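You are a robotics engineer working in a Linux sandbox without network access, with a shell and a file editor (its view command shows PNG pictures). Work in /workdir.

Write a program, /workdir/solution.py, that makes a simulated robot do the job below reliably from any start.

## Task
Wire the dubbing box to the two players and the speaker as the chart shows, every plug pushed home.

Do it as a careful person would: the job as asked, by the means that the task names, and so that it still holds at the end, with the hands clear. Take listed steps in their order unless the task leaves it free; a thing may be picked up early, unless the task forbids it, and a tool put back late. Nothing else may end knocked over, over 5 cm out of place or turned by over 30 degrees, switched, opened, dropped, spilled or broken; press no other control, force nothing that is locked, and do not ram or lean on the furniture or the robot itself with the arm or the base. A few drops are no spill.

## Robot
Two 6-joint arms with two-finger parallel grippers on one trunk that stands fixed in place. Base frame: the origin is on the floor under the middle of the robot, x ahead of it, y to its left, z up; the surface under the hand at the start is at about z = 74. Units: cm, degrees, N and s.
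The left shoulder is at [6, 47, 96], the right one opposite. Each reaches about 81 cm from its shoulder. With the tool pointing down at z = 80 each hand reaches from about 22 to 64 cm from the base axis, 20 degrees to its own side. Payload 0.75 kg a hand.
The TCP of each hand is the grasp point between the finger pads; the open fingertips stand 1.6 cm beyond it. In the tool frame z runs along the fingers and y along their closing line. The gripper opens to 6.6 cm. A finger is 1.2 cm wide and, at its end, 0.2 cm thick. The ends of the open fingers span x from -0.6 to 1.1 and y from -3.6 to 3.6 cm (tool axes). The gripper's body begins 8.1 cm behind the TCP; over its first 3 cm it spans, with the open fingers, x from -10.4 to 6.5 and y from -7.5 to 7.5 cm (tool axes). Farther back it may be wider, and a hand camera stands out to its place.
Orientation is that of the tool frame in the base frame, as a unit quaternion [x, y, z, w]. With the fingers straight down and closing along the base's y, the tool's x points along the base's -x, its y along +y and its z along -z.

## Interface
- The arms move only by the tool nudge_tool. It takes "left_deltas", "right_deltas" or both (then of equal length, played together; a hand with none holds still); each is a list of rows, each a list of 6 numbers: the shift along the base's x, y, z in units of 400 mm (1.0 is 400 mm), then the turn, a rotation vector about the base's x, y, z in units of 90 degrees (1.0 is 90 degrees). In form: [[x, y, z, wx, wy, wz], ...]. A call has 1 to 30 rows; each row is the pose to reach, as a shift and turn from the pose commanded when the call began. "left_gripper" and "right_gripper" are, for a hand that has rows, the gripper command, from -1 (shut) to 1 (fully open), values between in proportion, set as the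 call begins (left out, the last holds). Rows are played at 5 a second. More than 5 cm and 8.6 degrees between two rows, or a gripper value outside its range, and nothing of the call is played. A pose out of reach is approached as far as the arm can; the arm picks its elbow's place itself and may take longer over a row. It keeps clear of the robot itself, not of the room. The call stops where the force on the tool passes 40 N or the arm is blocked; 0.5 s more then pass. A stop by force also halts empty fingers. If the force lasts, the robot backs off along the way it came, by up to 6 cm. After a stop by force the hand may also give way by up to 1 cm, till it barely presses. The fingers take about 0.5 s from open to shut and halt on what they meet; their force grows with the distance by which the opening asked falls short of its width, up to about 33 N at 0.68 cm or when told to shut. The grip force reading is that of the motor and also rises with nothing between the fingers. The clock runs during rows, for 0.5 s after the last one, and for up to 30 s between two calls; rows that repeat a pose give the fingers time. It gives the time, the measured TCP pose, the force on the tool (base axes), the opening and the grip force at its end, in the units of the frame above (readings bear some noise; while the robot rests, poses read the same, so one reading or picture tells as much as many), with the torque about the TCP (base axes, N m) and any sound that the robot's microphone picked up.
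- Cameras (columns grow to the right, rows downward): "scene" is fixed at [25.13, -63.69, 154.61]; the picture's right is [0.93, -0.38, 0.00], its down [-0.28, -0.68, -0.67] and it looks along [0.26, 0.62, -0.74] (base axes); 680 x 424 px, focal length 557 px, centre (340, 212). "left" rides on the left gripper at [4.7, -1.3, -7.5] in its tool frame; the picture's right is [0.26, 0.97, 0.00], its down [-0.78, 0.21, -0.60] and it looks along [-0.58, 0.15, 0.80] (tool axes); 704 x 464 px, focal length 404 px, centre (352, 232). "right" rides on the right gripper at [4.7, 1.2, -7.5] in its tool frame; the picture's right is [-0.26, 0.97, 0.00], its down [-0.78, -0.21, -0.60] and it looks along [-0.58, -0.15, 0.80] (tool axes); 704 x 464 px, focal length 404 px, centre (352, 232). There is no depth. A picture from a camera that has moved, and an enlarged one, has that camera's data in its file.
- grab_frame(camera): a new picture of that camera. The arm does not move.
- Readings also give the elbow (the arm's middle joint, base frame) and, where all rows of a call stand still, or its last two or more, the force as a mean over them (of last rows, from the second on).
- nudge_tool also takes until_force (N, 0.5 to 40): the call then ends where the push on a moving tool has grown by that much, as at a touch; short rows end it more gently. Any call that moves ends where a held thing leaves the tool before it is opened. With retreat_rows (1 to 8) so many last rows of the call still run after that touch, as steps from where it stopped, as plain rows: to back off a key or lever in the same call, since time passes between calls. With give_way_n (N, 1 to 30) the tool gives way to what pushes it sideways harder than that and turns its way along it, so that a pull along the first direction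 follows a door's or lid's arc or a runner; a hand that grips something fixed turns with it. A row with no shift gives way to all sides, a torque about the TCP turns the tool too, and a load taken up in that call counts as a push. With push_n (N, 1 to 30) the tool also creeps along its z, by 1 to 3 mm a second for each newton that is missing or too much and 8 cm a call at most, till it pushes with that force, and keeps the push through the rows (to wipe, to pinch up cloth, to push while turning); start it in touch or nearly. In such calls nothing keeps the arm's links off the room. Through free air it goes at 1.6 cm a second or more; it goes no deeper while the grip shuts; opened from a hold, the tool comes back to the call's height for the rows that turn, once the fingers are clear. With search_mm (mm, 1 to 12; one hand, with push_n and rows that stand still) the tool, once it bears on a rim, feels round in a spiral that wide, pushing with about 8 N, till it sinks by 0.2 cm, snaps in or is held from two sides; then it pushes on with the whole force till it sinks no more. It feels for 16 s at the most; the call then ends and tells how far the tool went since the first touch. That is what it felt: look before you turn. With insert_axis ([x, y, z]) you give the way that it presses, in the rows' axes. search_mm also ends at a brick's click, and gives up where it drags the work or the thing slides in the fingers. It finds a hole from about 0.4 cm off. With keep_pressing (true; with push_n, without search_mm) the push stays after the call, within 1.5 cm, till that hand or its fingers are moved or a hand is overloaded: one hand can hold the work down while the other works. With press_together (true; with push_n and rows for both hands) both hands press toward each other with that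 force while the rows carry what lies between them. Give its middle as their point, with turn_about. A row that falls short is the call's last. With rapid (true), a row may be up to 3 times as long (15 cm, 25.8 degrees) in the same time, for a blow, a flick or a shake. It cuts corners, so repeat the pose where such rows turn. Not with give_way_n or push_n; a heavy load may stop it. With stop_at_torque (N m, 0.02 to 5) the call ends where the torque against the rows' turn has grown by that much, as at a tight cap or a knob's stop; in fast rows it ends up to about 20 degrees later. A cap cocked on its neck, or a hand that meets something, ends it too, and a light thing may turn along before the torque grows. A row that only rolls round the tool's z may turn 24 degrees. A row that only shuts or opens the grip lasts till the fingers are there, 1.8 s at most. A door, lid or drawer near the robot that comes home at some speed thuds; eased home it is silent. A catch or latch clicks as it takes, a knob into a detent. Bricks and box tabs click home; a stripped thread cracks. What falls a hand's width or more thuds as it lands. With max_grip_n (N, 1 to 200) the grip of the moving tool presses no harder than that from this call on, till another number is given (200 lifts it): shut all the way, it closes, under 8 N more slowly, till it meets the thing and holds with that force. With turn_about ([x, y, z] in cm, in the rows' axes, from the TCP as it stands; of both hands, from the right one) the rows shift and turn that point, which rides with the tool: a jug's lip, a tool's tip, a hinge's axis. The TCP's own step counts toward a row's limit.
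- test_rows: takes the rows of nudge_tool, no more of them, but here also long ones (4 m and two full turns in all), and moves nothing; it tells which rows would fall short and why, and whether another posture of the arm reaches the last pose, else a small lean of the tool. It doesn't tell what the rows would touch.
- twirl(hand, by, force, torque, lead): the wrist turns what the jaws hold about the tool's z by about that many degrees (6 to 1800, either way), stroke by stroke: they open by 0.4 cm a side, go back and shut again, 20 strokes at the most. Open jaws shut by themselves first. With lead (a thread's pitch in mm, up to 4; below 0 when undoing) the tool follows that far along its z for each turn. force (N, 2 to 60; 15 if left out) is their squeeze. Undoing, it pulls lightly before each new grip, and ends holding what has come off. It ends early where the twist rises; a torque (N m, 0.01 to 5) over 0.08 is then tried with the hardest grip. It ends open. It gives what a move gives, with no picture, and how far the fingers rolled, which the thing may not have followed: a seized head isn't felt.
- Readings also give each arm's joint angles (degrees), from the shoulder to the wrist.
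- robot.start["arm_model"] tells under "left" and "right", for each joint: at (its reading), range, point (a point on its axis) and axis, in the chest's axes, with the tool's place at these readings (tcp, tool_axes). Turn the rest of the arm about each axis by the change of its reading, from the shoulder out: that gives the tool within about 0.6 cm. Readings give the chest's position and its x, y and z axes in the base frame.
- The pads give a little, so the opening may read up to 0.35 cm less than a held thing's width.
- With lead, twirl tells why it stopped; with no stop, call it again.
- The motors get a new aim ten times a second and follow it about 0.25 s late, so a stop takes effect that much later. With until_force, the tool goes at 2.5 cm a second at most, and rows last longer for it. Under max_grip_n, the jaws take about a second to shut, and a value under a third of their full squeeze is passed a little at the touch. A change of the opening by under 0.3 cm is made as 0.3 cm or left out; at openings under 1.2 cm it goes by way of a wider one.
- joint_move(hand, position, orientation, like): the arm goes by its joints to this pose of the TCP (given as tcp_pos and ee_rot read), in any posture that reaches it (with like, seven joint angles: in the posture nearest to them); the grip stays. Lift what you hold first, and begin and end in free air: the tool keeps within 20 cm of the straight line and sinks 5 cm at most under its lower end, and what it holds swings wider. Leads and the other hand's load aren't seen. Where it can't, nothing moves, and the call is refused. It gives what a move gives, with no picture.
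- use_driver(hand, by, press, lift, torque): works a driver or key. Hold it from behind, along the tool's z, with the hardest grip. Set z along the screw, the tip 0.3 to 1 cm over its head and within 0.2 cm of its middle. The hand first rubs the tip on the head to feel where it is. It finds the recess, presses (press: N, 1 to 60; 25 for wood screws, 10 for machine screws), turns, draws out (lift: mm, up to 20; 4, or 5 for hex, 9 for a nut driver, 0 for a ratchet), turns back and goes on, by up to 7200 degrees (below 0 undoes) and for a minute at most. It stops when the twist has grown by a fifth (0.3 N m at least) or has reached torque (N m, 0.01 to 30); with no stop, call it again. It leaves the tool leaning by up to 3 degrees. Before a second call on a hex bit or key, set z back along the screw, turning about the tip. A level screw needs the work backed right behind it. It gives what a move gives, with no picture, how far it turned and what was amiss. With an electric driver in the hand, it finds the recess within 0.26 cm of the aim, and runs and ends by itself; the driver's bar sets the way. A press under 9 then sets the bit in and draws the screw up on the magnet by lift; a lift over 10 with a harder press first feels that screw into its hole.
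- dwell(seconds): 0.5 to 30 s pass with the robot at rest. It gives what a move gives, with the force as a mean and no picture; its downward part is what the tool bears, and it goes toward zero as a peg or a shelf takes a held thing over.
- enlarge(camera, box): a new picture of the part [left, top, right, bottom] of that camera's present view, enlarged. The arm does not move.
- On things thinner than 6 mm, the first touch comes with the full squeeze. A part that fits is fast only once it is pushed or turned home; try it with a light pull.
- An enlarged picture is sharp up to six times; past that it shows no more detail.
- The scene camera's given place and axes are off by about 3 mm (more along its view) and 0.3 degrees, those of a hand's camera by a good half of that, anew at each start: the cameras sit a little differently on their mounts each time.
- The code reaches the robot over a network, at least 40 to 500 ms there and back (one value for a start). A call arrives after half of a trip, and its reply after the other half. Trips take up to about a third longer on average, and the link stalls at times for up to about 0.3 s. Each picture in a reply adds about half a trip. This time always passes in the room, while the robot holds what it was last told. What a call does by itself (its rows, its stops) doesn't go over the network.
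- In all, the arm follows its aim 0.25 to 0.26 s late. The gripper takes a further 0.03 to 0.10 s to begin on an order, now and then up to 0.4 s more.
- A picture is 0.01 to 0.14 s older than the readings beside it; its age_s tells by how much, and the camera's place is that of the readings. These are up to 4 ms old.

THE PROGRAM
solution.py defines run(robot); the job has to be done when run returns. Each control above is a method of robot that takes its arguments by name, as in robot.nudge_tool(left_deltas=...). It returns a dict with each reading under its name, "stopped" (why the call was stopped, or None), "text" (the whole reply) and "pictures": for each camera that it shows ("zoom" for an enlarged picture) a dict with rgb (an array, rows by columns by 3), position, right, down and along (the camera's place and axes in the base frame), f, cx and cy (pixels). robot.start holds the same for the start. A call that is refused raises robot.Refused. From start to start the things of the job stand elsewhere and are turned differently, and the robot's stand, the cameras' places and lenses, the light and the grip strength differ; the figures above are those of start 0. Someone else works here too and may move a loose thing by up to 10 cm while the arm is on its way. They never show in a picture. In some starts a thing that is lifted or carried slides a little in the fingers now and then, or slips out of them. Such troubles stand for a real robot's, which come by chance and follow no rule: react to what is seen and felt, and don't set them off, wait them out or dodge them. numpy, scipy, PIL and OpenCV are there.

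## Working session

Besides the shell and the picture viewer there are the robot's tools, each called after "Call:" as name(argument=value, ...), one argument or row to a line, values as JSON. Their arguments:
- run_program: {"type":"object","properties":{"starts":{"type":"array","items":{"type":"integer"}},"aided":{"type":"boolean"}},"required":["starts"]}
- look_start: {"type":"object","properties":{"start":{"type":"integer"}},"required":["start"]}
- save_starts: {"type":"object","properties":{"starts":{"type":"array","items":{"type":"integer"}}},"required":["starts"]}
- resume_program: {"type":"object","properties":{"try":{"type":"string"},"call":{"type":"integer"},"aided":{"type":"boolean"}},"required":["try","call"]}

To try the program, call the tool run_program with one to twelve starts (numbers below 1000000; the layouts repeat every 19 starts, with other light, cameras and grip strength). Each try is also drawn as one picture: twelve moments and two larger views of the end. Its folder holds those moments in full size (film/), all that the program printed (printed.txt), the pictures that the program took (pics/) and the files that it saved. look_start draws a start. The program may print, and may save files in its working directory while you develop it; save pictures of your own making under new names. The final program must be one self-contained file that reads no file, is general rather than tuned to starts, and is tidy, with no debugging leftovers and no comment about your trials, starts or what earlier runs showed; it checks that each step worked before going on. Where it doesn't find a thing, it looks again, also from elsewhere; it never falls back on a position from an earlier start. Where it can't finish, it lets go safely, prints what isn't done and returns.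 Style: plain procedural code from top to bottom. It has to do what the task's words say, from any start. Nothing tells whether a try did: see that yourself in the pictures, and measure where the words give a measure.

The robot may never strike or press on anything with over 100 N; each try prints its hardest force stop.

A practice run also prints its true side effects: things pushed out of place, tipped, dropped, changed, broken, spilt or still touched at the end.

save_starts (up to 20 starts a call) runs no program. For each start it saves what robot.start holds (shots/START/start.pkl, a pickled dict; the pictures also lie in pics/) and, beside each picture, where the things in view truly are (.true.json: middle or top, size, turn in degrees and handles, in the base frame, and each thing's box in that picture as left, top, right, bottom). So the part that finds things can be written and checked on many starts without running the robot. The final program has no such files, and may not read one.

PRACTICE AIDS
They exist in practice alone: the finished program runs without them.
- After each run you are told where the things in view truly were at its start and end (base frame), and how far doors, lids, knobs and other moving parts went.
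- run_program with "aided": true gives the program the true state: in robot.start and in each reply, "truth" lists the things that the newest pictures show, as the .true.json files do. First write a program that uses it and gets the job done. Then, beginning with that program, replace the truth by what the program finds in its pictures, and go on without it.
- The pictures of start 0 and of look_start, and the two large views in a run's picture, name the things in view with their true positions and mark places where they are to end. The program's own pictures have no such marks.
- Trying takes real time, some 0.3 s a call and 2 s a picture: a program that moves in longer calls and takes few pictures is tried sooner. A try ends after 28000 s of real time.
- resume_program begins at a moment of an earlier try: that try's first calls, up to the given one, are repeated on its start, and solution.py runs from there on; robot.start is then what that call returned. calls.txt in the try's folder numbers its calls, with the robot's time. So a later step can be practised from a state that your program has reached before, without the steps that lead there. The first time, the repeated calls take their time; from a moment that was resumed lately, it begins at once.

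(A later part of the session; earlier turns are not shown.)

```bash
cd /workdir && cat src/p4_plugs.py src/p5_a*.py
```

```text
# ---------------------------------------------------------------- seeing plugs

HUES = {"red": (3.5, 0.65), "orange": (24, 0.74), "yellow": (47, 0.67), "green": (127, 0.42), "blue": (221, 0.59)}
COLOURS = [*HUES, "white"]
WARMTH = 6.0    # how much the white lead's cream tint counts, beside its brightness, against the grey table

# A plug along its axis, from its middle (cm): sleeve, body, pin.
SLEEVE_END, BODY_REAR, BODY_FRONT, PIN_TIP = -2.5, -1.5, 1.1, 2.5
BODY_RADIUS, CORD_RADIUS = 0.65, 0.2


def white_balance(views):
    """A camera's colour cast, taken from the grey surfaces that it has seen."""
    pixels = np.concatenate([view["rgb"][:200:4, ::4].reshape(-1, 3) for view in views]).astype(np.float32)
    pixels = pixels[(pixels.min(1) > 40) & (pixels.min(1) > 0.7 * pixels.max(1))]
    return np.median(pixels / pixels.mean(1, keepdims=True), 0)


def colour_signal(view, colour):
    """How much of a lead's colour each pixel holds, and the pixel's brightness."""
    rgb = cv2.GaussianBlur(view["rgb"].astype(np.float32), (0, 0), 0.9) / view["arm"]["cast"]
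    grey = rgb.mean(2)
    if colour == "white":
        red, green, blue = np.moveaxis(np.log(rgb + 6), 2, 0)
        pale = np.clip((0.32 - red + blue) / 0.12, 0, 1) * np.clip(2 - np.abs(green - 0.7 * red - 0.3 * blue) / 0.06, 0, 1)
        return grey * pale * np.exp(WARMTH * np.minimum(red - blue, 0.15)), grey
    pure = cv2.cvtColor(np.float32([[[*HUES[colour], 1]]]), cv2.COLOR_HSV2RGB)[0, 0]
    tint = pure / pure.mean() - 1
    amount = rgb @ (tint / (tint @ tint))
    stray = np.abs(rgb @ (np.cross(tint, unit(np.ones(3))) / (tint @ tint)).astype(np.float32))
    allowed = (0.6 if colour in ("green", "blue") else 0.18) * np.abs(amount) + 2
    return np.maximum(amount, 0) * np.clip(2.5 - 2 * stray / allowed, 0, 1), grey


def table_points(cell, view, pixels, height=0.0):
    """Where the pixels' rays come down to that height above the table."""
    rays = np.concatenate([(pixels - view["centre"]) / view["f"], np.ones(pixels.shape[:-1] + (1,))], -1) @ view["axes"].T
    return view["at"] + rays * (cell["table"] + height - view["at"][2]) / np.minimum(rays[..., 2:], -0.01)


def in_sight(cell, view, points):
    """Which points of the table a picture shows, with no unit, finger or part of the robot's platform in the way."""
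    p, axes = view["tool"]
    pixels, rays = project(view, points), points - view["at"]
    upward = rays / np.minimum(rays[..., 2:], -0.01)
    seen = np.all((pixels > -1) & (pixels < view["arm"]["size"]), -1) & (clearance(cell, points) > 0)
    seen &= np.all((points[..., :2] - table_corner(cell)) * [1, -1] > -2, -1)
    seen &= (points + upward * (PLATFORM_TOP - points[..., 2:]))[..., 0] > PLATFORM_FRONT - 0.5
    for height in (1.5, 3.5, 6, 9):
        seen &= room_from_units(cell, points + height * upward) > 0
    eye, rays = (view["at"] - p) @ axes, rays @ axes
    for z in np.linspace(-4, 1.8, 14):
        low, high, thickness = (np.interp(z, FINGERS[::-1, 0], sizes) for sizes in FINGERS[::-1, 1:].T)
        x, y, _ = np.moveaxis(eye + rays * (z - eye[2]) / np.maximum(rays[..., 2:], 0.01), -1, 0)
        seen &= outside(low - x, x - high, np.abs(np.abs(y) - (view["opening"] + thickness) / 2) - thickness / 2) > 0.15
    return seen


def colour_share(cell, view, colour):
    """From 0 to 1, how surely each pixel shows a lead. White is what stands out from the table round it."""
    signal, grey = colour_signal(view, colour)
    if colour != "white":
        return np.clip((signal / (grey + 6) - 0.3) / 0.35, 0, 1)
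    step = int(np.clip(0.6 * view["f"] / (view["at"][2] - cell["table"]), 8, 24))
    pixels = np.moveaxis(np.mgrid[step // 2:grey.shape[0]:step, step // 2:grey.shape[1]:step][::-1], 0, -1)
    values = sample(signal, pixels)
    bare = in_sight(cell, view, table_points(cell, view, pixels)) & (values > 0.5 * sample(grey, pixels))
    around = np.lib.stride_tricks.sliding_window_view(np.pad(np.where(bare, values, 999), 5, constant_values=999), (11, 11))
    around = np.sort(around.reshape(bare.shape + (-1,)), -1)
    ground = np.take_along_axis(around, np.sum(around < 999, -1, keepdims=True) // 2, -1)[..., 0]
    return np.clip((signal / (cv2.resize(ground, grey.shape[::-1]) + 2) - 1.15) / 0.2, 0, 1)


def half_widths(share):
    """How many pixels deep each pixel lies within a patch of colour."""
    return cv2.distanceTransform(cv2.medianBlur((share > 0.5).astype(np.uint8), 3), cv2.DIST_L2, 5)


def plug_outline(middle, axis, eye):
    """Points on a plug's outline as seen from the eye, with tangents, outward directions and which are in sight."""
    ahead = (eye - middle) @ axis
    near = eye - middle - ahead * axis
    height = max(np.linalg.norm(near), 1.0)
    near = unit(near)
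    side = np.cross(axis, near)
    rows = []
    for sign in (1, -1):
        rows += [(s, BODY_RADIUS, sign * np.arccos(BODY_RADIUS / height), 0, 0) for s in np.linspace(-1.3, 0.85, 12)]
        graze = np.arccos(np.clip((0.42 + 0.15 * (ahead - BODY_REAR)) / height, -0.9, 0.9))
        rows += [(s, 0.42 + 0.15 * (s - BODY_REAR), sign * graze, 0.15, 0) for s in np.linspace(-2.42, -1.7, 5)]
        rows += [(BODY_FRONT, 0.6, sign * (a if ahead < BODY_FRONT else np.pi - a), 0, 1)
                 for a in np.linspace(0.1, 1.1, 6)]
        rows += [(-1.46, 0.62, sign * (a if ahead > BODY_REAR else np.pi - a), 0, -1) for a in (0.9, 1.05, 1.2)]
    s, radius, angle, slope, end = np.array(rows).T[..., None]
    spoke = np.cos(angle) * near + np.sin(angle) * side
    tangents = np.where(end == 0, axis + slope * spoke, np.cross(axis, spoke))
    hidden = (slope > 0) & (s > BODY_REAR - 0.1 - 0.5 * abs(ahead - BODY_REAR) / height)
    return middle + s * axis + radius * spoke, tangents, np.where(end == 0, spoke, end * axis), ~hidden[:, 0]


def outline_edges(view, signal, colour, middle, axis, reach):
    """Search up to reach cm across the expected outline for the plug's true edge."""
    points, tangents, outward, usable = plug_outline(middle, axis, view["at"])
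    pixels = project(view, points)
    normals = unit((project(view, points + 0.01 * tangents) - pixels) @ [[0, 1], [-1, 0]] + 1e-12)
    normals *= np.sign(np.sum(normals * (project(view, points + 0.01 * outward) - pixels), 1, keepdims=True) + 1e-12)
    scale = view["f"] / max((middle - view["at"]) @ view["axes"][:, 2], 1.0)
    half = max(1.5, 0.035 * scale)
    steps = np.arange(-np.ceil(2 * reach * scale) - 2, np.ceil(2 * reach * scale) + 3) / 2
    inside, outside = (sample(signal, pixels[:, None] + (steps + d)[:, None] * normals[:, None]) for d in (-half, half))
    fall = (inside - outside) / (np.percentile(inside, 80, axis=1, keepdims=True) + 6)
    strength = fall if colour == "white" else fall * np.clip(1.4 - outside / (inside + 1e-3), 0, 1)
    best = np.argmax(strength * (1 - 0.3 * (steps / steps[-1]) ** 2), 1)
    peak = fall[np.arange(len(best)), best]
    weight = np.maximum(fall - 0.5 * peak[:, None], 0) * (np.abs(steps - steps[best, None]) < 2 * half) + 1e-9
    found = pixels + (weight @ steps / weight.sum(1))[:, None] * normals
    usable &= np.all((pixels > 4) & (pixels < np.array(signal.shape[::-1]) - 5), 1)
    if colour == "white" and view.get("light collar"):
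        usable &= (points - middle) @ axis < BODY_FRONT - 0.7
    if view["opening"] < 1.7:
        x, y, z = ((points - view["tool"][0]) @ view["tool"][1]).T
        covered = (x < 1.0) & ((x > -0.55) | (y * view["arm"]["eye"][1] > 0))
        usable &= ~(covered & (np.abs(y) > view["opening"] / 2 - 0.15) & (z < 3.5))
    return found, normals, usable, peak > (0.12 if colour == "white" else 0.2), scale


def fit_plug(sights, colour, middle, axis, prior, reaches=(0.3, 0.2, 0.12, 0.08)):
    """Fit a plug's pose to its outline in (view, signal) pairs; prior(middle, axis) gives further misfits."""
    for reach in reaches:
        edges = [outline_edges(view, signal, colour, middle, axis, reach) for view, signal in sights]
        across = np.linalg.svd(axis[None])[2][1:]

        def misfit(x):
            moved, turned = middle + x[:3], unit(axis + x[3:] @ across)
            parts = []
            for (view, _), (found, normals, usable, strong, scale) in zip(sights, edges):
                off = np.sum((project(view, plug_outline(moved, turned, view["at"])[0]) - found) * normals, 1)
                parts.append(off[usable & strong] / (0.5 + 0.012 * scale))
            return np.concatenate(parts), np.asarray(prior(moved, turned), float)

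        x = np.zeros(5)
        off, belief = misfit(x)
        start = np.r_[off, belief]
        slopes = np.array([np.concatenate(misfit(1e-4 * e)) - start for e in np.eye(5)]).T / 1e-4
        for width in (8, 4, 2.5, 2, 2):
            now = start + slopes @ x
            weight = np.r_[1 / (1 + (now[:len(off)] / width) ** 2) ** 2, np.ones(len(belief))]
            firmness = (slopes.T * weight) @ slopes + np.diag([4, 4, 4, 10, 10])
            x = -np.linalg.solve(firmness, (slopes.T * weight) @ start)
        off = misfit(x)[0]
        middle, axis = middle + x[:3], unit(axis + x[3:] @ across)
    in_sight = sum(e[2].sum() for e in edges)
    return {"colour": colour, "middle": middle, "axis": axis, "sights": sights,
            "match": np.sum(np.abs(off) < 2.2) / max(in_sight, 25)}


def best_fit(sights, colour, prior, guesses):
    """Fit a plug from one guessed (middle, axis) after another till it fits well."""
    best = {"match": -1}
    for middle, axis in guesses:
        if best["match"] < 0.9:
            plug = fit_plug(sights, colour, middle, axis, prior, (0.4, 0.3, 0.2, 0.12, 0.08, 0.06))
            best = plug if plug["match"] > best["match"] + 0.02 else best
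    return best


def plug_likeness(view, share, middles, axes):
    """Up to 1, how much the lead's colour lies in the shape of a plug, for each of these poses."""
    sight = unit(view["at"] - middles)
    side = unit(np.cross(axes, sight))
    slant = np.abs(np.sum(axes * sight, -1))
    rim = BODY_RADIUS * slant / np.sqrt(1.01 - slant**2)
    marks = [(s, t, 0, 1.0) for s in (-1.25, -0.55, 0.15, 0.85) for t in (-0.45, 0, 0.45)]
    marks += [(-1.9, 0, 0, 1.5), (-2.35, 0, 0, 1.5), (-2.9, 0, 0, 1.5)]
    marks += [(s, t, 0, -0.8) for s in (-1.25, -0.55, 0.15, 0.85) for t in (-0.9, 0.9)]
    marks += [(1.35, t, 1, -1.5) for t in (-0.4, 0.4)] + [(-1.95, t, -0.6, -1.5) for t in (-0.58, 0.58)]
    marks += [(1.35, 0, 1, -0.7), (2.9, 0, 0, -1.0)]
    s, t, extra, weight = np.array(marks).T
    points = middles[:, None] + (s + extra * rim[:, None])[..., None] * axes[:, None] + t[:, None] * side[:, None]
    return (sample(share - 0.5, project(view, points)) + 0.5) @ weight / weight[weight > 0].sum()


def reversed_plug(middle, axis):
    """The pose of a plug that has its body in the same place but points the other way."""
    return middle + (BODY_FRONT + BODY_REAR) * axis, -axis


def fit_lying(cell, sights, colour, middle, axis):
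    """Fit a plug that lies flat on the table or, where that fits badly, one that is propped up."""
    height = cell["table"] + BODY_RADIUS
    flat = fit_plug(sights, colour, middle, axis, lambda m, a: [(m[2] - height) / 0.2, a[2] / 0.06])
    if flat["match"] > 0.85:
        return flat
    propped = fit_plug(sights, colour, flat["middle"], flat["axis"], lambda m, a: [m[2] - height - 0.5, a[2] / 0.3])
    return propped if propped["match"] > flat["match"] + 0.1 and propped["middle"][2] > height else flat


def find_lying(cell, view, colour):
    """The plugs of one colour that lie on the table, or hang low over it, in a picture; the surest first."""
    share, sights = colour_share(cell, view, colour), [(view, colour_signal(view, colour)[0])]
    thick = half_widths(share)
    rows, columns = np.nonzero((thick > 2) & (thick >= cv2.dilate(thick, np.ones((5, 5)))))
    spots = table_points(cell, view, np.stack([columns, rows], 1), BODY_RADIUS)
    radius = thick[rows, columns] * ((spots - view["at"]) @ view["axes"][:, 2]) / view["f"]
    likely = (radius > 0.34) & (radius < 1.4) & (unit(spots - view["at"])[:, 2] < -0.55) & in_sight(cell, view, spots)
    grid = np.meshgrid(np.radians(np.arange(0, 360, 10)), np.linspace(-1, 1.25, 10), [-0.25, 0, 0.25])
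    headings, along, aside = (g.ravel() for g in grid)
    shifts = (about(2, headings) @ np.stack([along, aside, 0 * along], 1)[..., None])[..., 0]
    tried, guesses = [], []
    for spot in spots[likely][np.argsort(np.abs(radius[likely] - BODY_RADIUS))]:
        if len(tried) < 60 and all(np.linalg.norm(spot - other) > 0.7 for other in tried):
            tried.append(spot)
            for lift in (0, 1.5, 3):
                middles = spot + lift * (view["at"] - spot) / (view["at"] - spot)[2] + shifts
                scores = plug_likeness(view, share, middles, level(headings)) - 0.025 * lift
                best = np.argmax(scores)
                guesses.append((scores[best], spot + shifts[best], middles[best], level(headings[best])))
    plugs, tried = [], []
    for score, spot, middle, axis in sorted(guesses, key=lambda guess: -guess[0]):
        if score > 0.45 and len(tried) < 8 and all(np.linalg.norm(spot - other) > 1.1 for other in tried):
            tried.append(spot)
            fits = [fit_lying(cell, sights, colour, *pose) for pose in ((middle, axis), reversed_plug(middle, axis))]
            for fit in fits:
                fit["sureness"] = (fit["match"] + plug_likeness(view, share, fit["middle"][None], fit["axis"][None])[0]) / 2
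            plug = max(fits, key=lambda fit: fit["sureness"])
            if plug["sureness"] > 0.6 and all(np.linalg.norm(plug["middle"] - p["middle"]) > 1.1 for p in plugs):
                plugs.append(plug)
    return sorted(plugs, key=lambda plug: -plug["sureness"])


def lead_mask(cell, view):
    """Where a picture shows any of the leads."""
    return np.max([colour_share(cell, view, colour) for colour in COLOURS], 0)


def clutter(view, mask, spot, axis, near):
    """How much of the places where the fingertips would come down beside a spot is taken by leads."""
    along, aside = np.meshgrid(np.linspace(-0.5, 0.5, 7), np.outer([1, -1], near + np.linspace(0, 0.5, 4)))
    points = spot + along[..., None] * axis + aside[..., None] * unit(np.cross(axis, view["at"] - spot))
    return sample(mask, project(view, points)).mean()


def cords_cross(cell, view, colour, other):
    """Whether a picture shows the leads of two colours touching."""
    return np.sum(cv2.dilate(colour_share(cell, view, colour), np.ones((7, 7))) * colour_share(cell, view, other) > 0.7) > 8


def trace_cord(cell, view, colour, start, heading):
    """Points along a cord, a centimetre apart, from a start on it as far as the picture shows it."""
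    share = cv2.GaussianBlur(colour_share(cell, view, colour), (0, 0), 1.5)
    kinks, bends = (g.ravel() for g in np.meshgrid(np.linspace(-0.45, 0.45, 19), np.linspace(-0.35, 0.35, 11)))
    turns = kinks[:, None] + bends[:, None] * np.arange(14) / 4
    points = [table_points(cell, view, project(view, start), CORD_RADIUS + 0.1)]
    while len(points) < 45:
        arcs = points[-1] + np.cumsum(level(heading + turns), 1) / 4
        scores = sample(share, project(view, arcs)).mean(1) - 0.3 * np.abs(kinks) - 0.3 * np.abs(bends)
        best = np.argmax(scores)
        if scores[best] < 0.25:
            break
        points.append(arcs[best, 3])
        heading += turns[best, 3]
    return np.array(points)


def seated_middle(cell, k):
    return cell["sockets"][k] - BODY_FRONT * socket_axes(cell, k)[:, 0]


def find_standing(cell, view, k, colour, asides=(0, 0.5, -0.5)):
    """The plug that stands in a socket, with the gap between its body and the collar. It is sought so far aside."""
    view["light collar"] = SOCKET_SHADE[k] > 0      # a white plug's front doesn't show against it
    signal, grey = colour_signal(view, colour)
    axes, home = socket_axes(cell, k), seated_middle(cell, k)

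    def prior(middle, axis):
        return np.r_[(middle - home)[2] / 0.25, axis @ axes[:, 1:] / [0.15, 0.06]]

    plug = best_fit([(view, signal)], colour, prior, [(home + axes @ [into, aside, 0], axes[:, 0])
                                                      for aside in asides for into in (0, -0.6, 0.6, -1.2, 1.3)])
    gaps = np.arange(-0.3, 1.5, 0.025)
    eye = (view["at"] - plug["middle"]) @ axes
    angles = np.arctan2(eye[2], eye[1]) + np.linspace(-1.4, 1.4, 41)
    spokes = np.stack([np.cos(angles), np.sin(angles)], 1) @ axes[:, 1:].T
    centres = plug["middle"] + (BODY_FRONT + gaps)[:, None, None] * plug["axis"]
    inner, outer = (sample(grey, project(view, centres + (COLLAR_RADIUS + d) * spokes)) for d in (-0.06, 0.06))
    rim = np.tanh(SOCKET_SHADE[k] * np.log((inner + 8) / (outer + 8)) / 0.35).mean(1)
    deeper = 0.1 * (view["light collar"] and colour != "white")     # a light collar's rim reads so much deeper than its face
    return dict(plug, gap=gaps[np.argmax(ndimage.gaussian_filter1d(rim, 1.5))] - deeper, rim=rim.max())


def measure_held(arm):
    """Look at the plug in the fingers and note how it sits there. Returns the picture, or None if the plug is not there."""
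    held = arm["held"]
    p, axes = tool_pose(arm)
    view = look_enlarged(arm, p + axes @ held["middle"], 1.7)
    p, axes = view["tool"]
    sights = [(view, colour_signal(view, held["colour"])[0])]

    def prior(middle, axis):
        axis = axis @ axes * np.sign(axis @ axes @ held["axis"])
        return np.r_[((middle - p) @ axes - held["middle"] * [1, 0, 1]) / [0.6, 0.2, 0.4],
                     (axis - held["axis"] * [1, 0, 1]) / [0.25, 0.02, 0.25]]

    guesses = [(p + axes @ (held["middle"] + slide * held["axis"]), axes @ about(1, tilt) @ held["axis"])
               for slide in (0, 0.6, -0.6) for tilt in (0, 0.25, -0.25)]
    best = best_fit(sights, held["colour"], prior, guesses + [reversed_plug(*guesses[0])])
    if best["match"] > 0.5:
        arm["held"] = dict(held, middle=(best["middle"] - p) @ axes, axis=best["axis"] @ axes)
    D("  held", arm["held"]["middle"], "lean", np.degrees(lean_of(arm["held"])), "skew", arm["held"]["axis"][1], "match", best["match"], "open", arm["opening"])  #DBG
    return view if best["match"] > 0.6 else None


def caught_cord(cell, view, held):
    """Whether a cord hangs at the fingertips beside the held plug; there it shows thicker than it would on the table."""
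    p, axes = view["tool"]
    pixels = np.dstack(np.indices(view["rgb"].shape[:2])[::-1])

    def scale(point):
        return view["f"] / ((p + axes @ point - view["at"]) @ view["axes"][:, 2])

    def around(point, radius):
        return np.linalg.norm(pixels - project(view, p + axes @ point), axis=2) < radius * scale(point)

    tips, shares = np.array([0.7, 0, 1.8]), {colour: colour_share(cell, view, colour) for colour in COLOURS}
    plug = np.any([around(held["middle"] + s * held["axis"], 0.72) for s in np.linspace(SLEEVE_END - 1, BODY_FRONT, 14)], 0)
    signal = colour_signal(view, held["colour"])[0]
    shares[held["colour"]] *= ~plug & (signal > 0.4 * np.median(signal[around(held["middle"], 0.5)]))   # no sheen on the fingers
    widths = np.array([half_widths(share)[around(tips, 1.5)].max() for share in shares.values()]) / scale(tips)
    D("  stray", widths)  #DBG
    return widths.max() > 0.88 * CORD_RADIUS


# ---------------------------------------------------------------- planning grasps

PLUGGING_LEANS = np.radians([25, 31, 37, 20])       # between the fingers and the normal to a plug that can be pushed in
OTHER_LEANS = np.radians([12, 0, -12, -25])
PICK_OPENING = 2.3
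CORD_LENGTH = {"red": 27, "yellow": 28, "white": 44, "blue": 46, "orange": 65, "green": 74}


def lean_of(held):
    return np.arctan2(held["axis"][2], -held["axis"][0])


def ideal_hold(lean, backwards=False, along=-0.3):
    """A plug's pose in the tool frame when it is taken with this lean, so far along its body."""
    axis = np.array([-np.cos(lean), 0, np.sin(lean)]) * (-1 if backwards else 1)
    return {"middle": GRIP_POINT - along * axis, "axis": axis}


def holding_pose(held, middle, axis, roll):
    """The tool pose that gives a held plug this middle and axis, with the hand rolled about the plug."""
    in_tool = unit([0, 1, 0] - held["axis"][1] * held["axis"]) * -np.sign(held["axis"][0])
    in_room = turn_matrix(roll * axis) @ unit(np.cross(UP, axis))
    axes = np.stack([axis, in_room, np.cross(axis, in_room)], 1) @ [held["axis"], in_tool, np.cross(held["axis"], in_tool)]
    return middle - axes @ held["middle"], axes


def above_table(cell, p, axes, gap):
    """The tool pose, raised if need be till the open fingertips are that far above the table."""
    lowest = (p + hand_points(PICK_OPENING)[:8] @ axes.T)[:, 2].min()
    return p + max(cell["table"] + gap - lowest, 0) * UP, axes


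def best_roll(cell, arm, held, middle, axis, rolls, price):
    """The cost and the roll of the best way to hold a plug at a pose; price is the cost of a radian's roll, squared."""
    points, best = hand_points(PICK_OPENING), (np.inf, 0.0)
    for roll in sorted(np.radians(rolls), key=abs):
        if price * roll**2 < best[0]:
            p, axes = holding_pose(held, middle, axis, roll)
            cost = price * roll**2 + 0.5 * awkwardness(cell, arm, p - 2 * axis + 2 * UP, axes)
            if cost < best[0]:
                best = min(best, (cost + awkwardness(cell, arm, p, axes, points), roll))
    return best


def picking(cell, arm, held, plug, steepest=14):
    return best_roll(cell, arm, held, plug["middle"], plug["axis"], range(-steepest, steepest + 1, 7), 40)


def plugging(cell, arm, held, k, short=0.0):
    """Cost and roll for a plug that is so far short of home. One that is held near its front only goes part of the way."""
    into, short = socket_axes(cell, k)[:, 0], short + max((GRIP_POINT - held["middle"]) @ held["axis"] + 0.35, 0)
    return best_roll(cell, arm, held, seated_middle(cell, k) - short * into, into, range(-45, 46, 5), 3)


def tries(cell, spot):
    """How often something has been tried at a spot."""
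    return sum(np.linalg.norm((spot - other)[:2]) < 2 for other in cell["tried"])


def plan_move(cell, plugs, sockets, takers=HANDS):
    """Choose the plug to take next, the arm and grasp for it, and its socket.

    Where the arm that can reach a socket can't take the plug as it lies, the plug is first laid down elsewhere."""
    arms = cell["arms"].values()
    goals = [{"cost": plugging(cell, arm, ideal_hold(lean), k)[0] + 3 * abs(lean - PLUGGING_LEANS[0]),
              "plugger": arm, "lean": lean, "socket": k} for arm, lean, k in product(arms, PLUGGING_LEANS, sockets)]
    goals = [goal for goal in goals if goal["cost"] < min(g["cost"] for g in goals if g["socket"] == goal["socket"]) + 3]
    plans = []
    for plug in plugs if goals else []:
        def far(goal):
            return 0.02 * np.linalg.norm(plug["middle"] - cell["sockets"][goal["socket"]])

        options = []
        for goal in goals:
            cost, roll = picking(cell, goal["plugger"], ideal_hold(goal["lean"]), plug)
            cost += 0.5 * goal["plugger"]["parked"] if goal["plugger"]["hand"] in takers else np.inf
            options.append(dict(goal, cost=goal["cost"] + far(goal) + cost, arm=goal["plugger"], direct=True,
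                                grasp=(goal["lean"], False, roll)))
        if min(option["cost"] for option in options) == np.inf:
            goal = min(goals, key=lambda goal: goal["cost"] + 4 * far(goal))
            for hand, lean, backwards in product(takers, np.r_[PLUGGING_LEANS, OTHER_LEANS], (False, True)):
                arm = cell["arms"][hand]
                cost, roll = picking(cell, arm, ideal_hold(lean, backwards), plug, 28)
                options.append(dict(goal, cost=cost + abs(lean - 0.4) + 2 * backwards + 3 + 9 * (arm is goal["plugger"]),
                                    arm=arm, direct=False, grasp=(lean, backwards, roll)))
        plan = dict(min(options, key=lambda option: option["cost"]), plug=plug)
        plan["cost"] += 10 * (1 - plug["sureness"]) + 8 * tries(cell, plug["middle"])
        plans.append(plan)
    return min(plans, key=lambda plan: plan["cost"], default=None)


def slack(cell, colour, spot):
    """How much of a lead's cord is left over when it runs straight from its plugged end to a spot."""
    ends = [seated_middle(cell, k) + SLEEVE_END * socket_axes(cell, k)[:, 0]
            for k in cell["wiring"][colour] if k in cell["plugged"]]
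    return min([CORD_LENGTH[colour] - np.linalg.norm(spot - end) for end in ends], default=np.inf)


def plan_laying(cell, arm, plan):
    """The tool pose that lays the held plug down at a free place, for the plugging arm to take it from there."""
    colour, origin = plan["plug"]["colour"], plan["plug"]["middle"]
    others = [spot for spots in cell["last seen"].values() for spot in spots]
    options = []
    for x, y, heading in product(middle_line(cell) + np.arange(-9, 10, 3), range(-30, 31, 4), np.radians(range(-90, 91, 30))):
        spot = np.array([x, y, cell["table"] + BODY_RADIUS])
        trailing = unit(spot - origin + 6 * plan["plug"]["axis"])
        cost = 0.02 * np.linalg.norm(spot - origin) + 0.05 * np.linalg.norm(spot - cell["sockets"][plan["socket"]])
        cost += 0.25 * max(18 - clearance(cell, spot), 0) + 0.8 * (1 - trailing @ level(heading))
        cost += 0.7 * max(8 - slack(cell, colour, spot + SLEEVE_END * level(heading)), 0)
        options.append((cost + sum(0.6 * max(8 - np.linalg.norm(spot - other), 0) for other in others), spot, heading))
    best = (np.inf, None)
    for cost, spot, heading in sorted(options, key=lambda option: option[0]):
        if cost > best[0] - 0.3:
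            break
        laying, roll = best_roll(cell, arm, arm["held"], spot, level(heading), range(-36, 37, 12), 3)
        cost += laying
        for swing, weight in ((0, 0.6), (0.6, 0.25), (-0.6, 0.25)):
            if cost < best[0]:
                taking = picking(cell, plan["plugger"], ideal_hold(plan["lean"]), {"middle": spot, "axis": level(heading + swing)})
                cost += weight * (min(taking[0], 6) if swing else taking[0])
        if cost < best[0]:
            best = (cost, holding_pose(arm["held"], spot, level(heading), roll))
            chosen = (*spot[:2], np.degrees(heading), np.degrees(roll))  #DBG
    if best[1] is not None: D("  lay at", np.array(chosen), "cost", best[0])  #DBG
    return best[1]
```

```bash
cd /workdir; cat dev/e14.py; cat dev/e9.py
```

```text
def run(robot):
    global TIME_LIMIT, let_go
    TIME_LIMIT = 900
    cell = {"arms": {hand: new_arm(robot, hand) for hand in HANDS}, "table": 74.0, "views": [], "plugged": {},
            "wiring": {colour: [SOCKET_NAME.index(name) for name in names] for colour, names in CHART.items()},
            "last seen": {colour: [] for colour in CHART}}
    let0 = let_go
    def let_go(arm):
        r = let0(arm); robot.grab_frame(camera="scene"); return r
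    survey(cell)
    look_over_table(cell)
    SAVE(cell)
    unweave(cell, "green", ["blue", "orange"])
    for colour in ["blue", "orange", "green"]:
        wire_lead(cell, colour, 0.0)
    D("END", cell["plugged"])

def run(robot):
    global TIME_LIMIT
    TIME_LIMIT = 800
    cell = {"arms": {hand: new_arm(robot, hand) for hand in HANDS}, "table": 74.0, "views": [], "plugged": {},
            "wiring": {colour: [SOCKET_NAME.index(name) for name in names] for colour, names in CHART.items()},
            "last seen": {colour: [] for colour in CHART}}
    survey(cell)
    look_over_table(cell)
    colour = {191: "orange", 194: "orange", 200: "white", 4: "white", 6: "blue"}.get(START(), "green")
    both = cell["wiring"][colour]
    if START() not in (198, 203, 27):
        cell["wiring"][colour] = both[:1] if START() in (190, 196) else both[1:]
        wire_lead(cell, colour, 0.0)
        k = cell["wiring"][colour][0]
        cell["wiring"][colour] = both
        rest = [j for j in both if j != k]
        plan = confirm(cell, plan_move(cell, find_plugs(cell, colour, 1, []), rest), rest)
        arm = plan["arm"]
        if pick_up(cell, arm, plan["plug"], *plan["grasp"]):
            y = np.clip(cell["sockets"][k][1], -22, 22)
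            D("DROP", go_round(cell, arm, np.array([table_corner(cell)[0] - 2.2, y, 90]), tool_frame(-arm["side"] * np.pi / 2, 0.0), 0))
            grip(arm, 6)
            robot.dwell(seconds=2)
            let_go(arm)
    wire_lead(cell, colour, 0.0)
    D("END", cell["plugged"])
```

```bash
cd /workdir && cat src/p6*.py src/dbg.py; cat dev/br.sh dev/seg.sh dev/ed.py
```

```text
# ---------------------------------------------------------------- plugging in

PIN_LENGTH = PIN_TIP - BODY_FRONT
BODY_PUSH, SLEEVE_PUSH = 20.0, 36.0     # the hardest push (N) with the fingers on a plug's body, and behind it

# Where the pin is aimed in one attempt after another: outward and up from the hole (cm). A pin that misses slides down.
AIMS = [(0.02, 0.07), (0.03, 0.13), (0.0, 0.04), (0.09, 0.17), (-0.07, 0.1), (0.02, -0.07), (0.02, 0.25)]


def sits_well(held):
    """Whether a plug sits deep enough in the fingers, and stands out of them far enough, to be pushed in."""
    offset = GRIP_POINT - held["middle"]
    along = offset @ held["axis"]
    return -1.6 < along < 0.45 and (offset - along * held["axis"])[2] > -0.6 and 0.15 < lean_of(held) < 0.85


def pin_offset(arm, socket):
    """Where the held plug's tip is from the socket's mouth: into the panel, to the left, up."""
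    p, axes = tool_pose(arm)
    return (p + axes @ (arm["held"]["middle"] + PIN_TIP * arm["held"]["axis"]) - socket["place"]) @ socket["axes"]


def pin_pose(arm, socket, offset):
    into = socket["axes"][:, 0]
    return holding_pose(arm["held"], socket["place"] + socket["axes"] @ offset - PIN_TIP * into, into, socket["roll"])


def line_up(arm, socket, aim):
    """Bring the pin before the hole in short steps, all one way, so that no joint has to turn back at the end.

    The arm's trim makes up for what such approaches have missed by."""
    for _ in range(5):
        for depth in (-1.2, -0.95, -0.7, -0.48, -0.28):
            if not move(arm, pin_pose(arm, socket, [depth, *(aim + arm["trim"])])):
                return False
            D("    hover", pin_offset(arm, socket))  #DBG
        miss = pin_offset(arm, socket)[1:] - aim
        D("    trim", arm["trim"], miss)  #DBG
        if abs(miss[0]) < 0.13 and -0.07 < miss[1] < 0.13:
            break
        arm["trim"] = np.clip(arm["trim"] - 0.4 * np.clip(miss, -0.2, 0.2), -0.15, 0.15)
    return True


def enter(arm, socket, aim):
    """Start the pin into its hole with a light push. False if it bears on the panel."""
    reached = pin_offset(arm, socket)[0]
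    for depth, force in ((0.15, 0), (0.45, 1), (0.65, 3), (0.7, 6), (0.7, 6)):
        before, load = reached, lead_for(arm, GRIP_POINT, force * socket["axes"][:, 0])
        going = move(arm, pin_pose(arm, socket, [min(depth, before + 0.45), *((aim + 0.6 * arm["trim"]) * (force < 3))]), step=0.25, load=load)
        reached, *aside = pin_offset(arm, socket)
        D("    enter", force, pin_offset(arm, socket), arm["force"] @ socket["axes"])  #DBG
        if not going or reached > 0.55 or (force and np.linalg.norm(aside) > 0.3) or (force > 3 and reached < before + 0.15):
            break
    return reached > 0.38


def push(arm, into, force, hardest, farthest):
    """Push the plug in the fingers harder step by step, steering against drift. True when it is heard to snap home."""
    start, gone, steer = tool_pose(arm)[0], 0.0, np.zeros(3)
    axes0 = tool_pose(arm)[1]  #DBG
    for _ in range(24):
        last = "snap" in arm["heard"]
        going = shift_tool(arm, 0.12 * into, load=lead_for(arm, GRIP_POINT, force * into + steer))
        moved = tool_pose(arm)[0] - start
        D("    push", force, moved @ about(2, bearing(into)), arm["force"] @ about(2, bearing(into)), arm["opening"], steer[1:], np.degrees(turn_vector(tool_pose(arm)[1] @ axes0.T)).round())  #DBG
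        force += 3 * ("snap" not in arm["heard"] and moved @ into - gone < 0.22)
        gone = moved @ into
        steer = np.clip(steer - 8 * (moved - gone * into), -0.2 * force, 0.2 * force)
        if last or not going or force > hardest or gone > farthest or arm["opening"] < 0.3:
            break
    ease_off(arm)
    return "snap" in arm["heard"]


def note_slide(cell, k, beyond):
    """A unit slides along under a hard push. Correct its place by how far the plug went beyond home, and aside."""
    shift = [max(beyond[0], 0), beyond[1] * (abs(beyond[1]) > 0.5), 0]
    shift_unit(cell, SOCKET_UNIT[k], socket_axes(cell, k) @ shift)


def plug_in(cell, arm, k):
    """Carry the held plug to a socket, push it in and let go of it. False if it is still in the fingers, or lost."""
    lost_sight, panel = False, None
    arm["heard"].discard("snap")
    for attempt, aim in enumerate(np.array(AIMS) * [arm["side"], 1]):
        cost, roll = plugging(cell, arm, arm["held"], k)
        if cost == np.inf:
            cost, roll = plugging(cell, arm, arm["held"], k, 0.5)
        if cost == np.inf or not sits_well(arm["held"]):
            D("  can't plug", cost, sits_well(arm["held"]))  #DBG
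            return False
        socket = {"place": cell["sockets"][k], "axes": socket_axes(cell, k), "roll": roll}
        into = socket["axes"][:, 0]
        p, axes = pin_pose(arm, socket, about(0, roll) @ [-1.5 - 0.8 * lost_sight, 0.55 * arm["side"] * (-1) ** (attempt // 2 + 1), -0.6])
        if attempt == 0 and not carry(cell, arm, p - 2 * into + 2 * UP, axes):
            return False
        if not (arm["opening"] > 0.9 and move(arm, (p, axes)) and measure_held(arm) and sits_well(arm["held"])):
            return False
        view = look_enlarged(arm, socket["place"], 3.0)
        place, seen = measure_collar(view, socket["place"], bearing(into), SOCKET_SHADE[k], 0.8 + 0.8 * lost_sight)
        D("  collar", SOCKET_NAME[k], (place - cell["sockets"][k]) @ socket["axes"], seen, "roll", np.degrees(roll), "cost", cost, np.degrees(joints(arm)).round())  #DBG
        lost_sight = seen < 0.33
        if lost_sight:
            if shift_tool(arm, 2.5 * UP - 3 * into):
                locate_unit(cell, look(arm), SOCKET_UNIT[k])
            continue
        if np.linalg.norm((place - socket["place"])[:2]) > 0.9 and attempt < 4:
            shift_unit(cell, SOCKET_UNIT[k], place - socket["place"])
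            continue
        ray = unit(place - view["at"])
        socket["place"] = place + ray * (0.15 if panel is None else (panel - place @ into) / (ray @ into))
        if not line_up(arm, socket, aim):
            continue
        if enter(arm, socket, aim):
            cell["plugged"][k] = push(arm, into, 5.0, BODY_PUSH, PIN_LENGTH + 0.6 - pin_offset(arm, socket)[0])
            note_slide(cell, k, pin_offset(arm, socket) - [PIN_LENGTH + 0.3, 0, 0])
            D("  HOME", arm["hand"], arm["held"]["colour"], k, attempt, cell["plugged"][k], pin_offset(arm, socket))  #DBG
            let_go(arm)
            return True
        ease_off(arm)
        offset = pin_offset(arm, socket)
        panel = socket["place"] @ into + np.clip(offset[0] - 0.03, -0.2, 0.2)
        move(arm, pin_pose(arm, socket, offset * [0, 1, 1] - [1, 0, 0]), step=0.5)
    return False


def look_at_socket(cell, k):
    """A picture of a socket from above, by the arm that has the better view of it."""
    heading = cell["units"][SOCKET_UNIT[k], 2]
    options = [(vantage(cell, arm, seated_middle(cell, k), 16, heading, np.radians(15), 5.5), arm)
               for arm in cell["arms"].values()]
    (cost, p, axes), arm = min(options, key=lambda option: option[0][0] + 1.5 * option[1]["parked"])
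    return look(arm) if cost < np.inf and travel(cell, arm, p, axes, 5.5) else None


def inspect(cell, k, colour):
    """Look at a socket and note if it is empty, or if its plug is plainly not home. Returns the plug, if it shows."""
    view = look_at_socket(cell, k)
    if view is None:
        return None
    empty = locate_unit(cell, view, SOCKET_UNIT[k])
    plug = find_standing(cell, view, k, colour)
    if plug["match"] < 0.75 and k not in empty and colour != "white":
        plug = max(plug, find_standing(cell, view, k, colour, (1.1, -1.1, 1.8, -1.8)), key=lambda fit: fit["match"])
    D("  inspect", SOCKET_NAME[k], cell["plugged"][k], "empty", np.array(empty), "gap", plug["gap"], "match", plug["match"], "rim", plug["rim"], (plug["middle"] - seated_middle(cell, k)) @ socket_axes(cell, k), plug["axis"] @ socket_axes(cell, k))  #DBG
    if plug["match"] > 0.6:
        if min(plug["match"], plug["rim"]) > 0.85 and plug["gap"] > 0.25:
            cell["plugged"][k] = False
        moved = plug["middle"] + (BODY_FRONT + plug["gap"]) * plug["axis"] - cell["sockets"][k]
        if min(plug["match"], plug["rim"]) > 0.8 and np.linalg.norm(moved[:2]) > 0.7:
            shift_unit(cell, SOCKET_UNIT[k], moved)
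        return plug
    if k in empty:
        del cell["plugged"][k]
    return None


def push_by_sleeve(cell, k, plug):
    """Push a standing plug in, with the fingers round its sleeve and against its body. True if they got to push."""
    around = dict(cell, plugged=[other for other in cell["plugged"] if other != k])
    options = []
    for arm, lean in product(cell["arms"].values(), PLUGGING_LEANS):
        held = ideal_hold(lean, False, -2.6)
        held["middle"] -= [0, 0, 0.45]
        cost, roll = plugging(around, arm, held, k)
        options.append((cost + 3 * abs(lean - PLUGGING_LEANS[0]) + arm["parked"], arm, held, roll))
    cost, arm, held, roll = min(options, key=lambda option: option[0])
    p, axes = holding_pose(held, plug["middle"], unit(plug["axis"] * [1, 1, 0]), roll)
    if cost == np.inf or not travel(around, arm, p - 2.8 * axes[:, 2], axes, 3.0):
        return False
    plug = find_standing(cell, look(arm), k, plug["colour"])
    D("  above", plug["gap"], plug["match"], plug["rim"], np.degrees(roll), cost)  #DBG
    if min(plug["match"], plug["rim"]) < 0.5:
        return False
    into = unit(plug["axis"] * [1, 1, 0])
    p, axes = holding_pose(held, plug["middle"], plug["axis"], roll)
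    arm["heard"].discard("snap")
    taken = close_on(arm, p, axes) and 0.3 < arm["opening"] < 1.0
    D("  sleeve", arm["hand"][0], (tool_pose(arm)[0] - p) @ axes, arm["opening"], plug["gap"])  #DBG
    if taken:
        before = tool_pose(arm)[0]
        cell["plugged"][k] = push(arm, into, 9.0, SLEEVE_PUSH, plug["gap"] + 2.0)
        note_slide(cell, k, (tool_pose(arm)[0] - before - (plug["gap"] + 0.7) * into) @ socket_axes(cell, k))
    D("  pressed", cell["plugged"][k], arm["opening"])  #DBG
    let_go(arm)
    return taken


def press_home(cell, k, colour):
    """See to it that the plug in a socket is home: heard to snap, or pushed hard and seen to lie against its collar."""
    pushed = False
    for _ in range(4):
        plug = inspect(cell, k, colour)
        if plug and pushed and abs(plug["gap"]) < 0.07 and min(plug["match"], plug["rim"]) > 0.8:
            cell["plugged"][k] = True
        if plug is None or cell["plugged"][k]:
            return
        pushed = push_by_sleeve(cell, k, plug)
        if cell["plugged"][k]:
            return

import pickle, time, traceback
np.set_printoptions(precision=2, suppress=True, linewidth=220)
_S = {"n": 0, "log": [], "f": None, "truth": None, "clock": 0}
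def D(*a):
    a = [round(float(x), 2) if isinstance(x, (float, np.floating)) else x for x in a]
    import re
    t = " ".join(str(x) for x in a).replace("array(", "").replace("]),", "]")
    t = t[:5] + re.sub(r"\s+", " ", t[5:]).replace("[ ", "[").replace(" ]", "]").replace(" ,", ",")
    print("[%d %.0fs]" % (_S["n"], _S["clock"]), t, file=_S["f"], flush=True)
class _Proxy:
    def __init__(s, robot): s._r = robot; s.start = robot.start; s.Refused = robot.Refused
    def __getattr__(s, name):
        def call(**kw):
            r = getattr(s._r, name)(**kw)
            _S["n"] += 1; _S["truth"] = r.get("truth"); _S["clock"] = r.get("clock", _S["clock"])
            e = {k: v for k, v in r.items() if k != "pictures"}
            e["pictures"] = {c: dict(p, rgb=cv2.imencode(".jpg", np.ascontiguousarray(p["rgb"][:, :, ::-1]), [1, 96, cv2.IMWRITE_JPEG_SAMPLING_FACTOR, cv2.IMWRITE_JPEG_SAMPLING_FACTOR_444])[1]) for c, p in r["pictures"].items()}
            _S["log"].append((_S["n"], name, kw, e))
            return r
        return call
def KEEP(name, value): _S["log"].append((_S["n"], "keep", name, pickle.loads(pickle.dumps(value))))
def logged(fn):
    def wrapped(robot):
        _S["f"] = open("dbg.txt", "w"); _S["truth"] = robot.start.get("truth")
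        try: fn(_Proxy(robot))
        except Exception:
            D(traceback.format_exc()); raise
        finally: pickle.dump((robot.start, _S["log"]), open("log.pkl", "wb"))
    return wrapped
def SAVE(cell, name=None):
    robots = [a.pop("robot") for a in cell["arms"].values()]
    for v in cell["views"]: v.pop("rgb", None)
    pickle.dump(cell, open("cell_%s.pkl" % (name or _S["n"]), "wb"))
    for a, r in zip(cell["arms"].values(), robots): a["robot"] = r
def LOAD(robot, path):
    cell = pickle.load(open("/workdir/runs/" + path, "rb")); r = robot.dwell(seconds=0.5)
    for a in cell["arms"].values(): a["robot"] = robot; a["heard"] = set(); take_readings(a, r); a.setdefault("aim", a["read"])
    return cell
def TRUE(colour): return [t["centre"] for t in (_S["truth"] or []) if t["name"] == colour + " plug"] or ""
def START(): 
    import os; return int(os.getcwd().split("start")[-1].split("_")[0])

def _guard(fn):
    def g(cell, *a):
        try: return fn(cell, *a)
        except Exception:
            print(traceback.format_exc(), file=_S["f"], flush=True)
            for arm in cell["arms"].values():
                if arm["held"]: let_go(arm)
    return g
wire_lead = _guard(wire_lead)
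press_home = _guard(press_home)
#!/bin/bash
python3 /workdir/dev/brief.py $1 | sed -E 's/[0-9]+:UNIT [0-9] moved \[[^]]*\] [-0-9.]+//g; s/[0-9]+!! (left|right) ..heard: (thud|pop)[^]]*\] \[[^]]*\]/\2/g; s/!! limp \[[^]]*\] \[[^]]*\]/limp/g; s/ [0-9]+\.[0-9]+ / /g; s/: True//g' | cut -c1-${W:-1000}
#!/bin/bash
awk -v a=$2 -v b=$3 '{n=substr($1,2)+0; if(n>=a&&n<=b) print}' /workdir/runs/$1/dbg.txt | grep -v "${4:-zzzz}" | sed -E 's/ [0-9]+s\]/]/; s/ \(the readings are from after the stop\)//; s/; the commanded pose is now the measured one//; s/the force on the tool passed its limit/FORCE/' | cut -c1-${W:-170}
def sub(f,a,b):
    import glob
    p=glob.glob('/workdir/src/'+f+'*')[0]; s=open(p).read(); assert s.count(a)==1,(f,a,s.count(a)); open(p,'w').write(s.replace(a,b))
```

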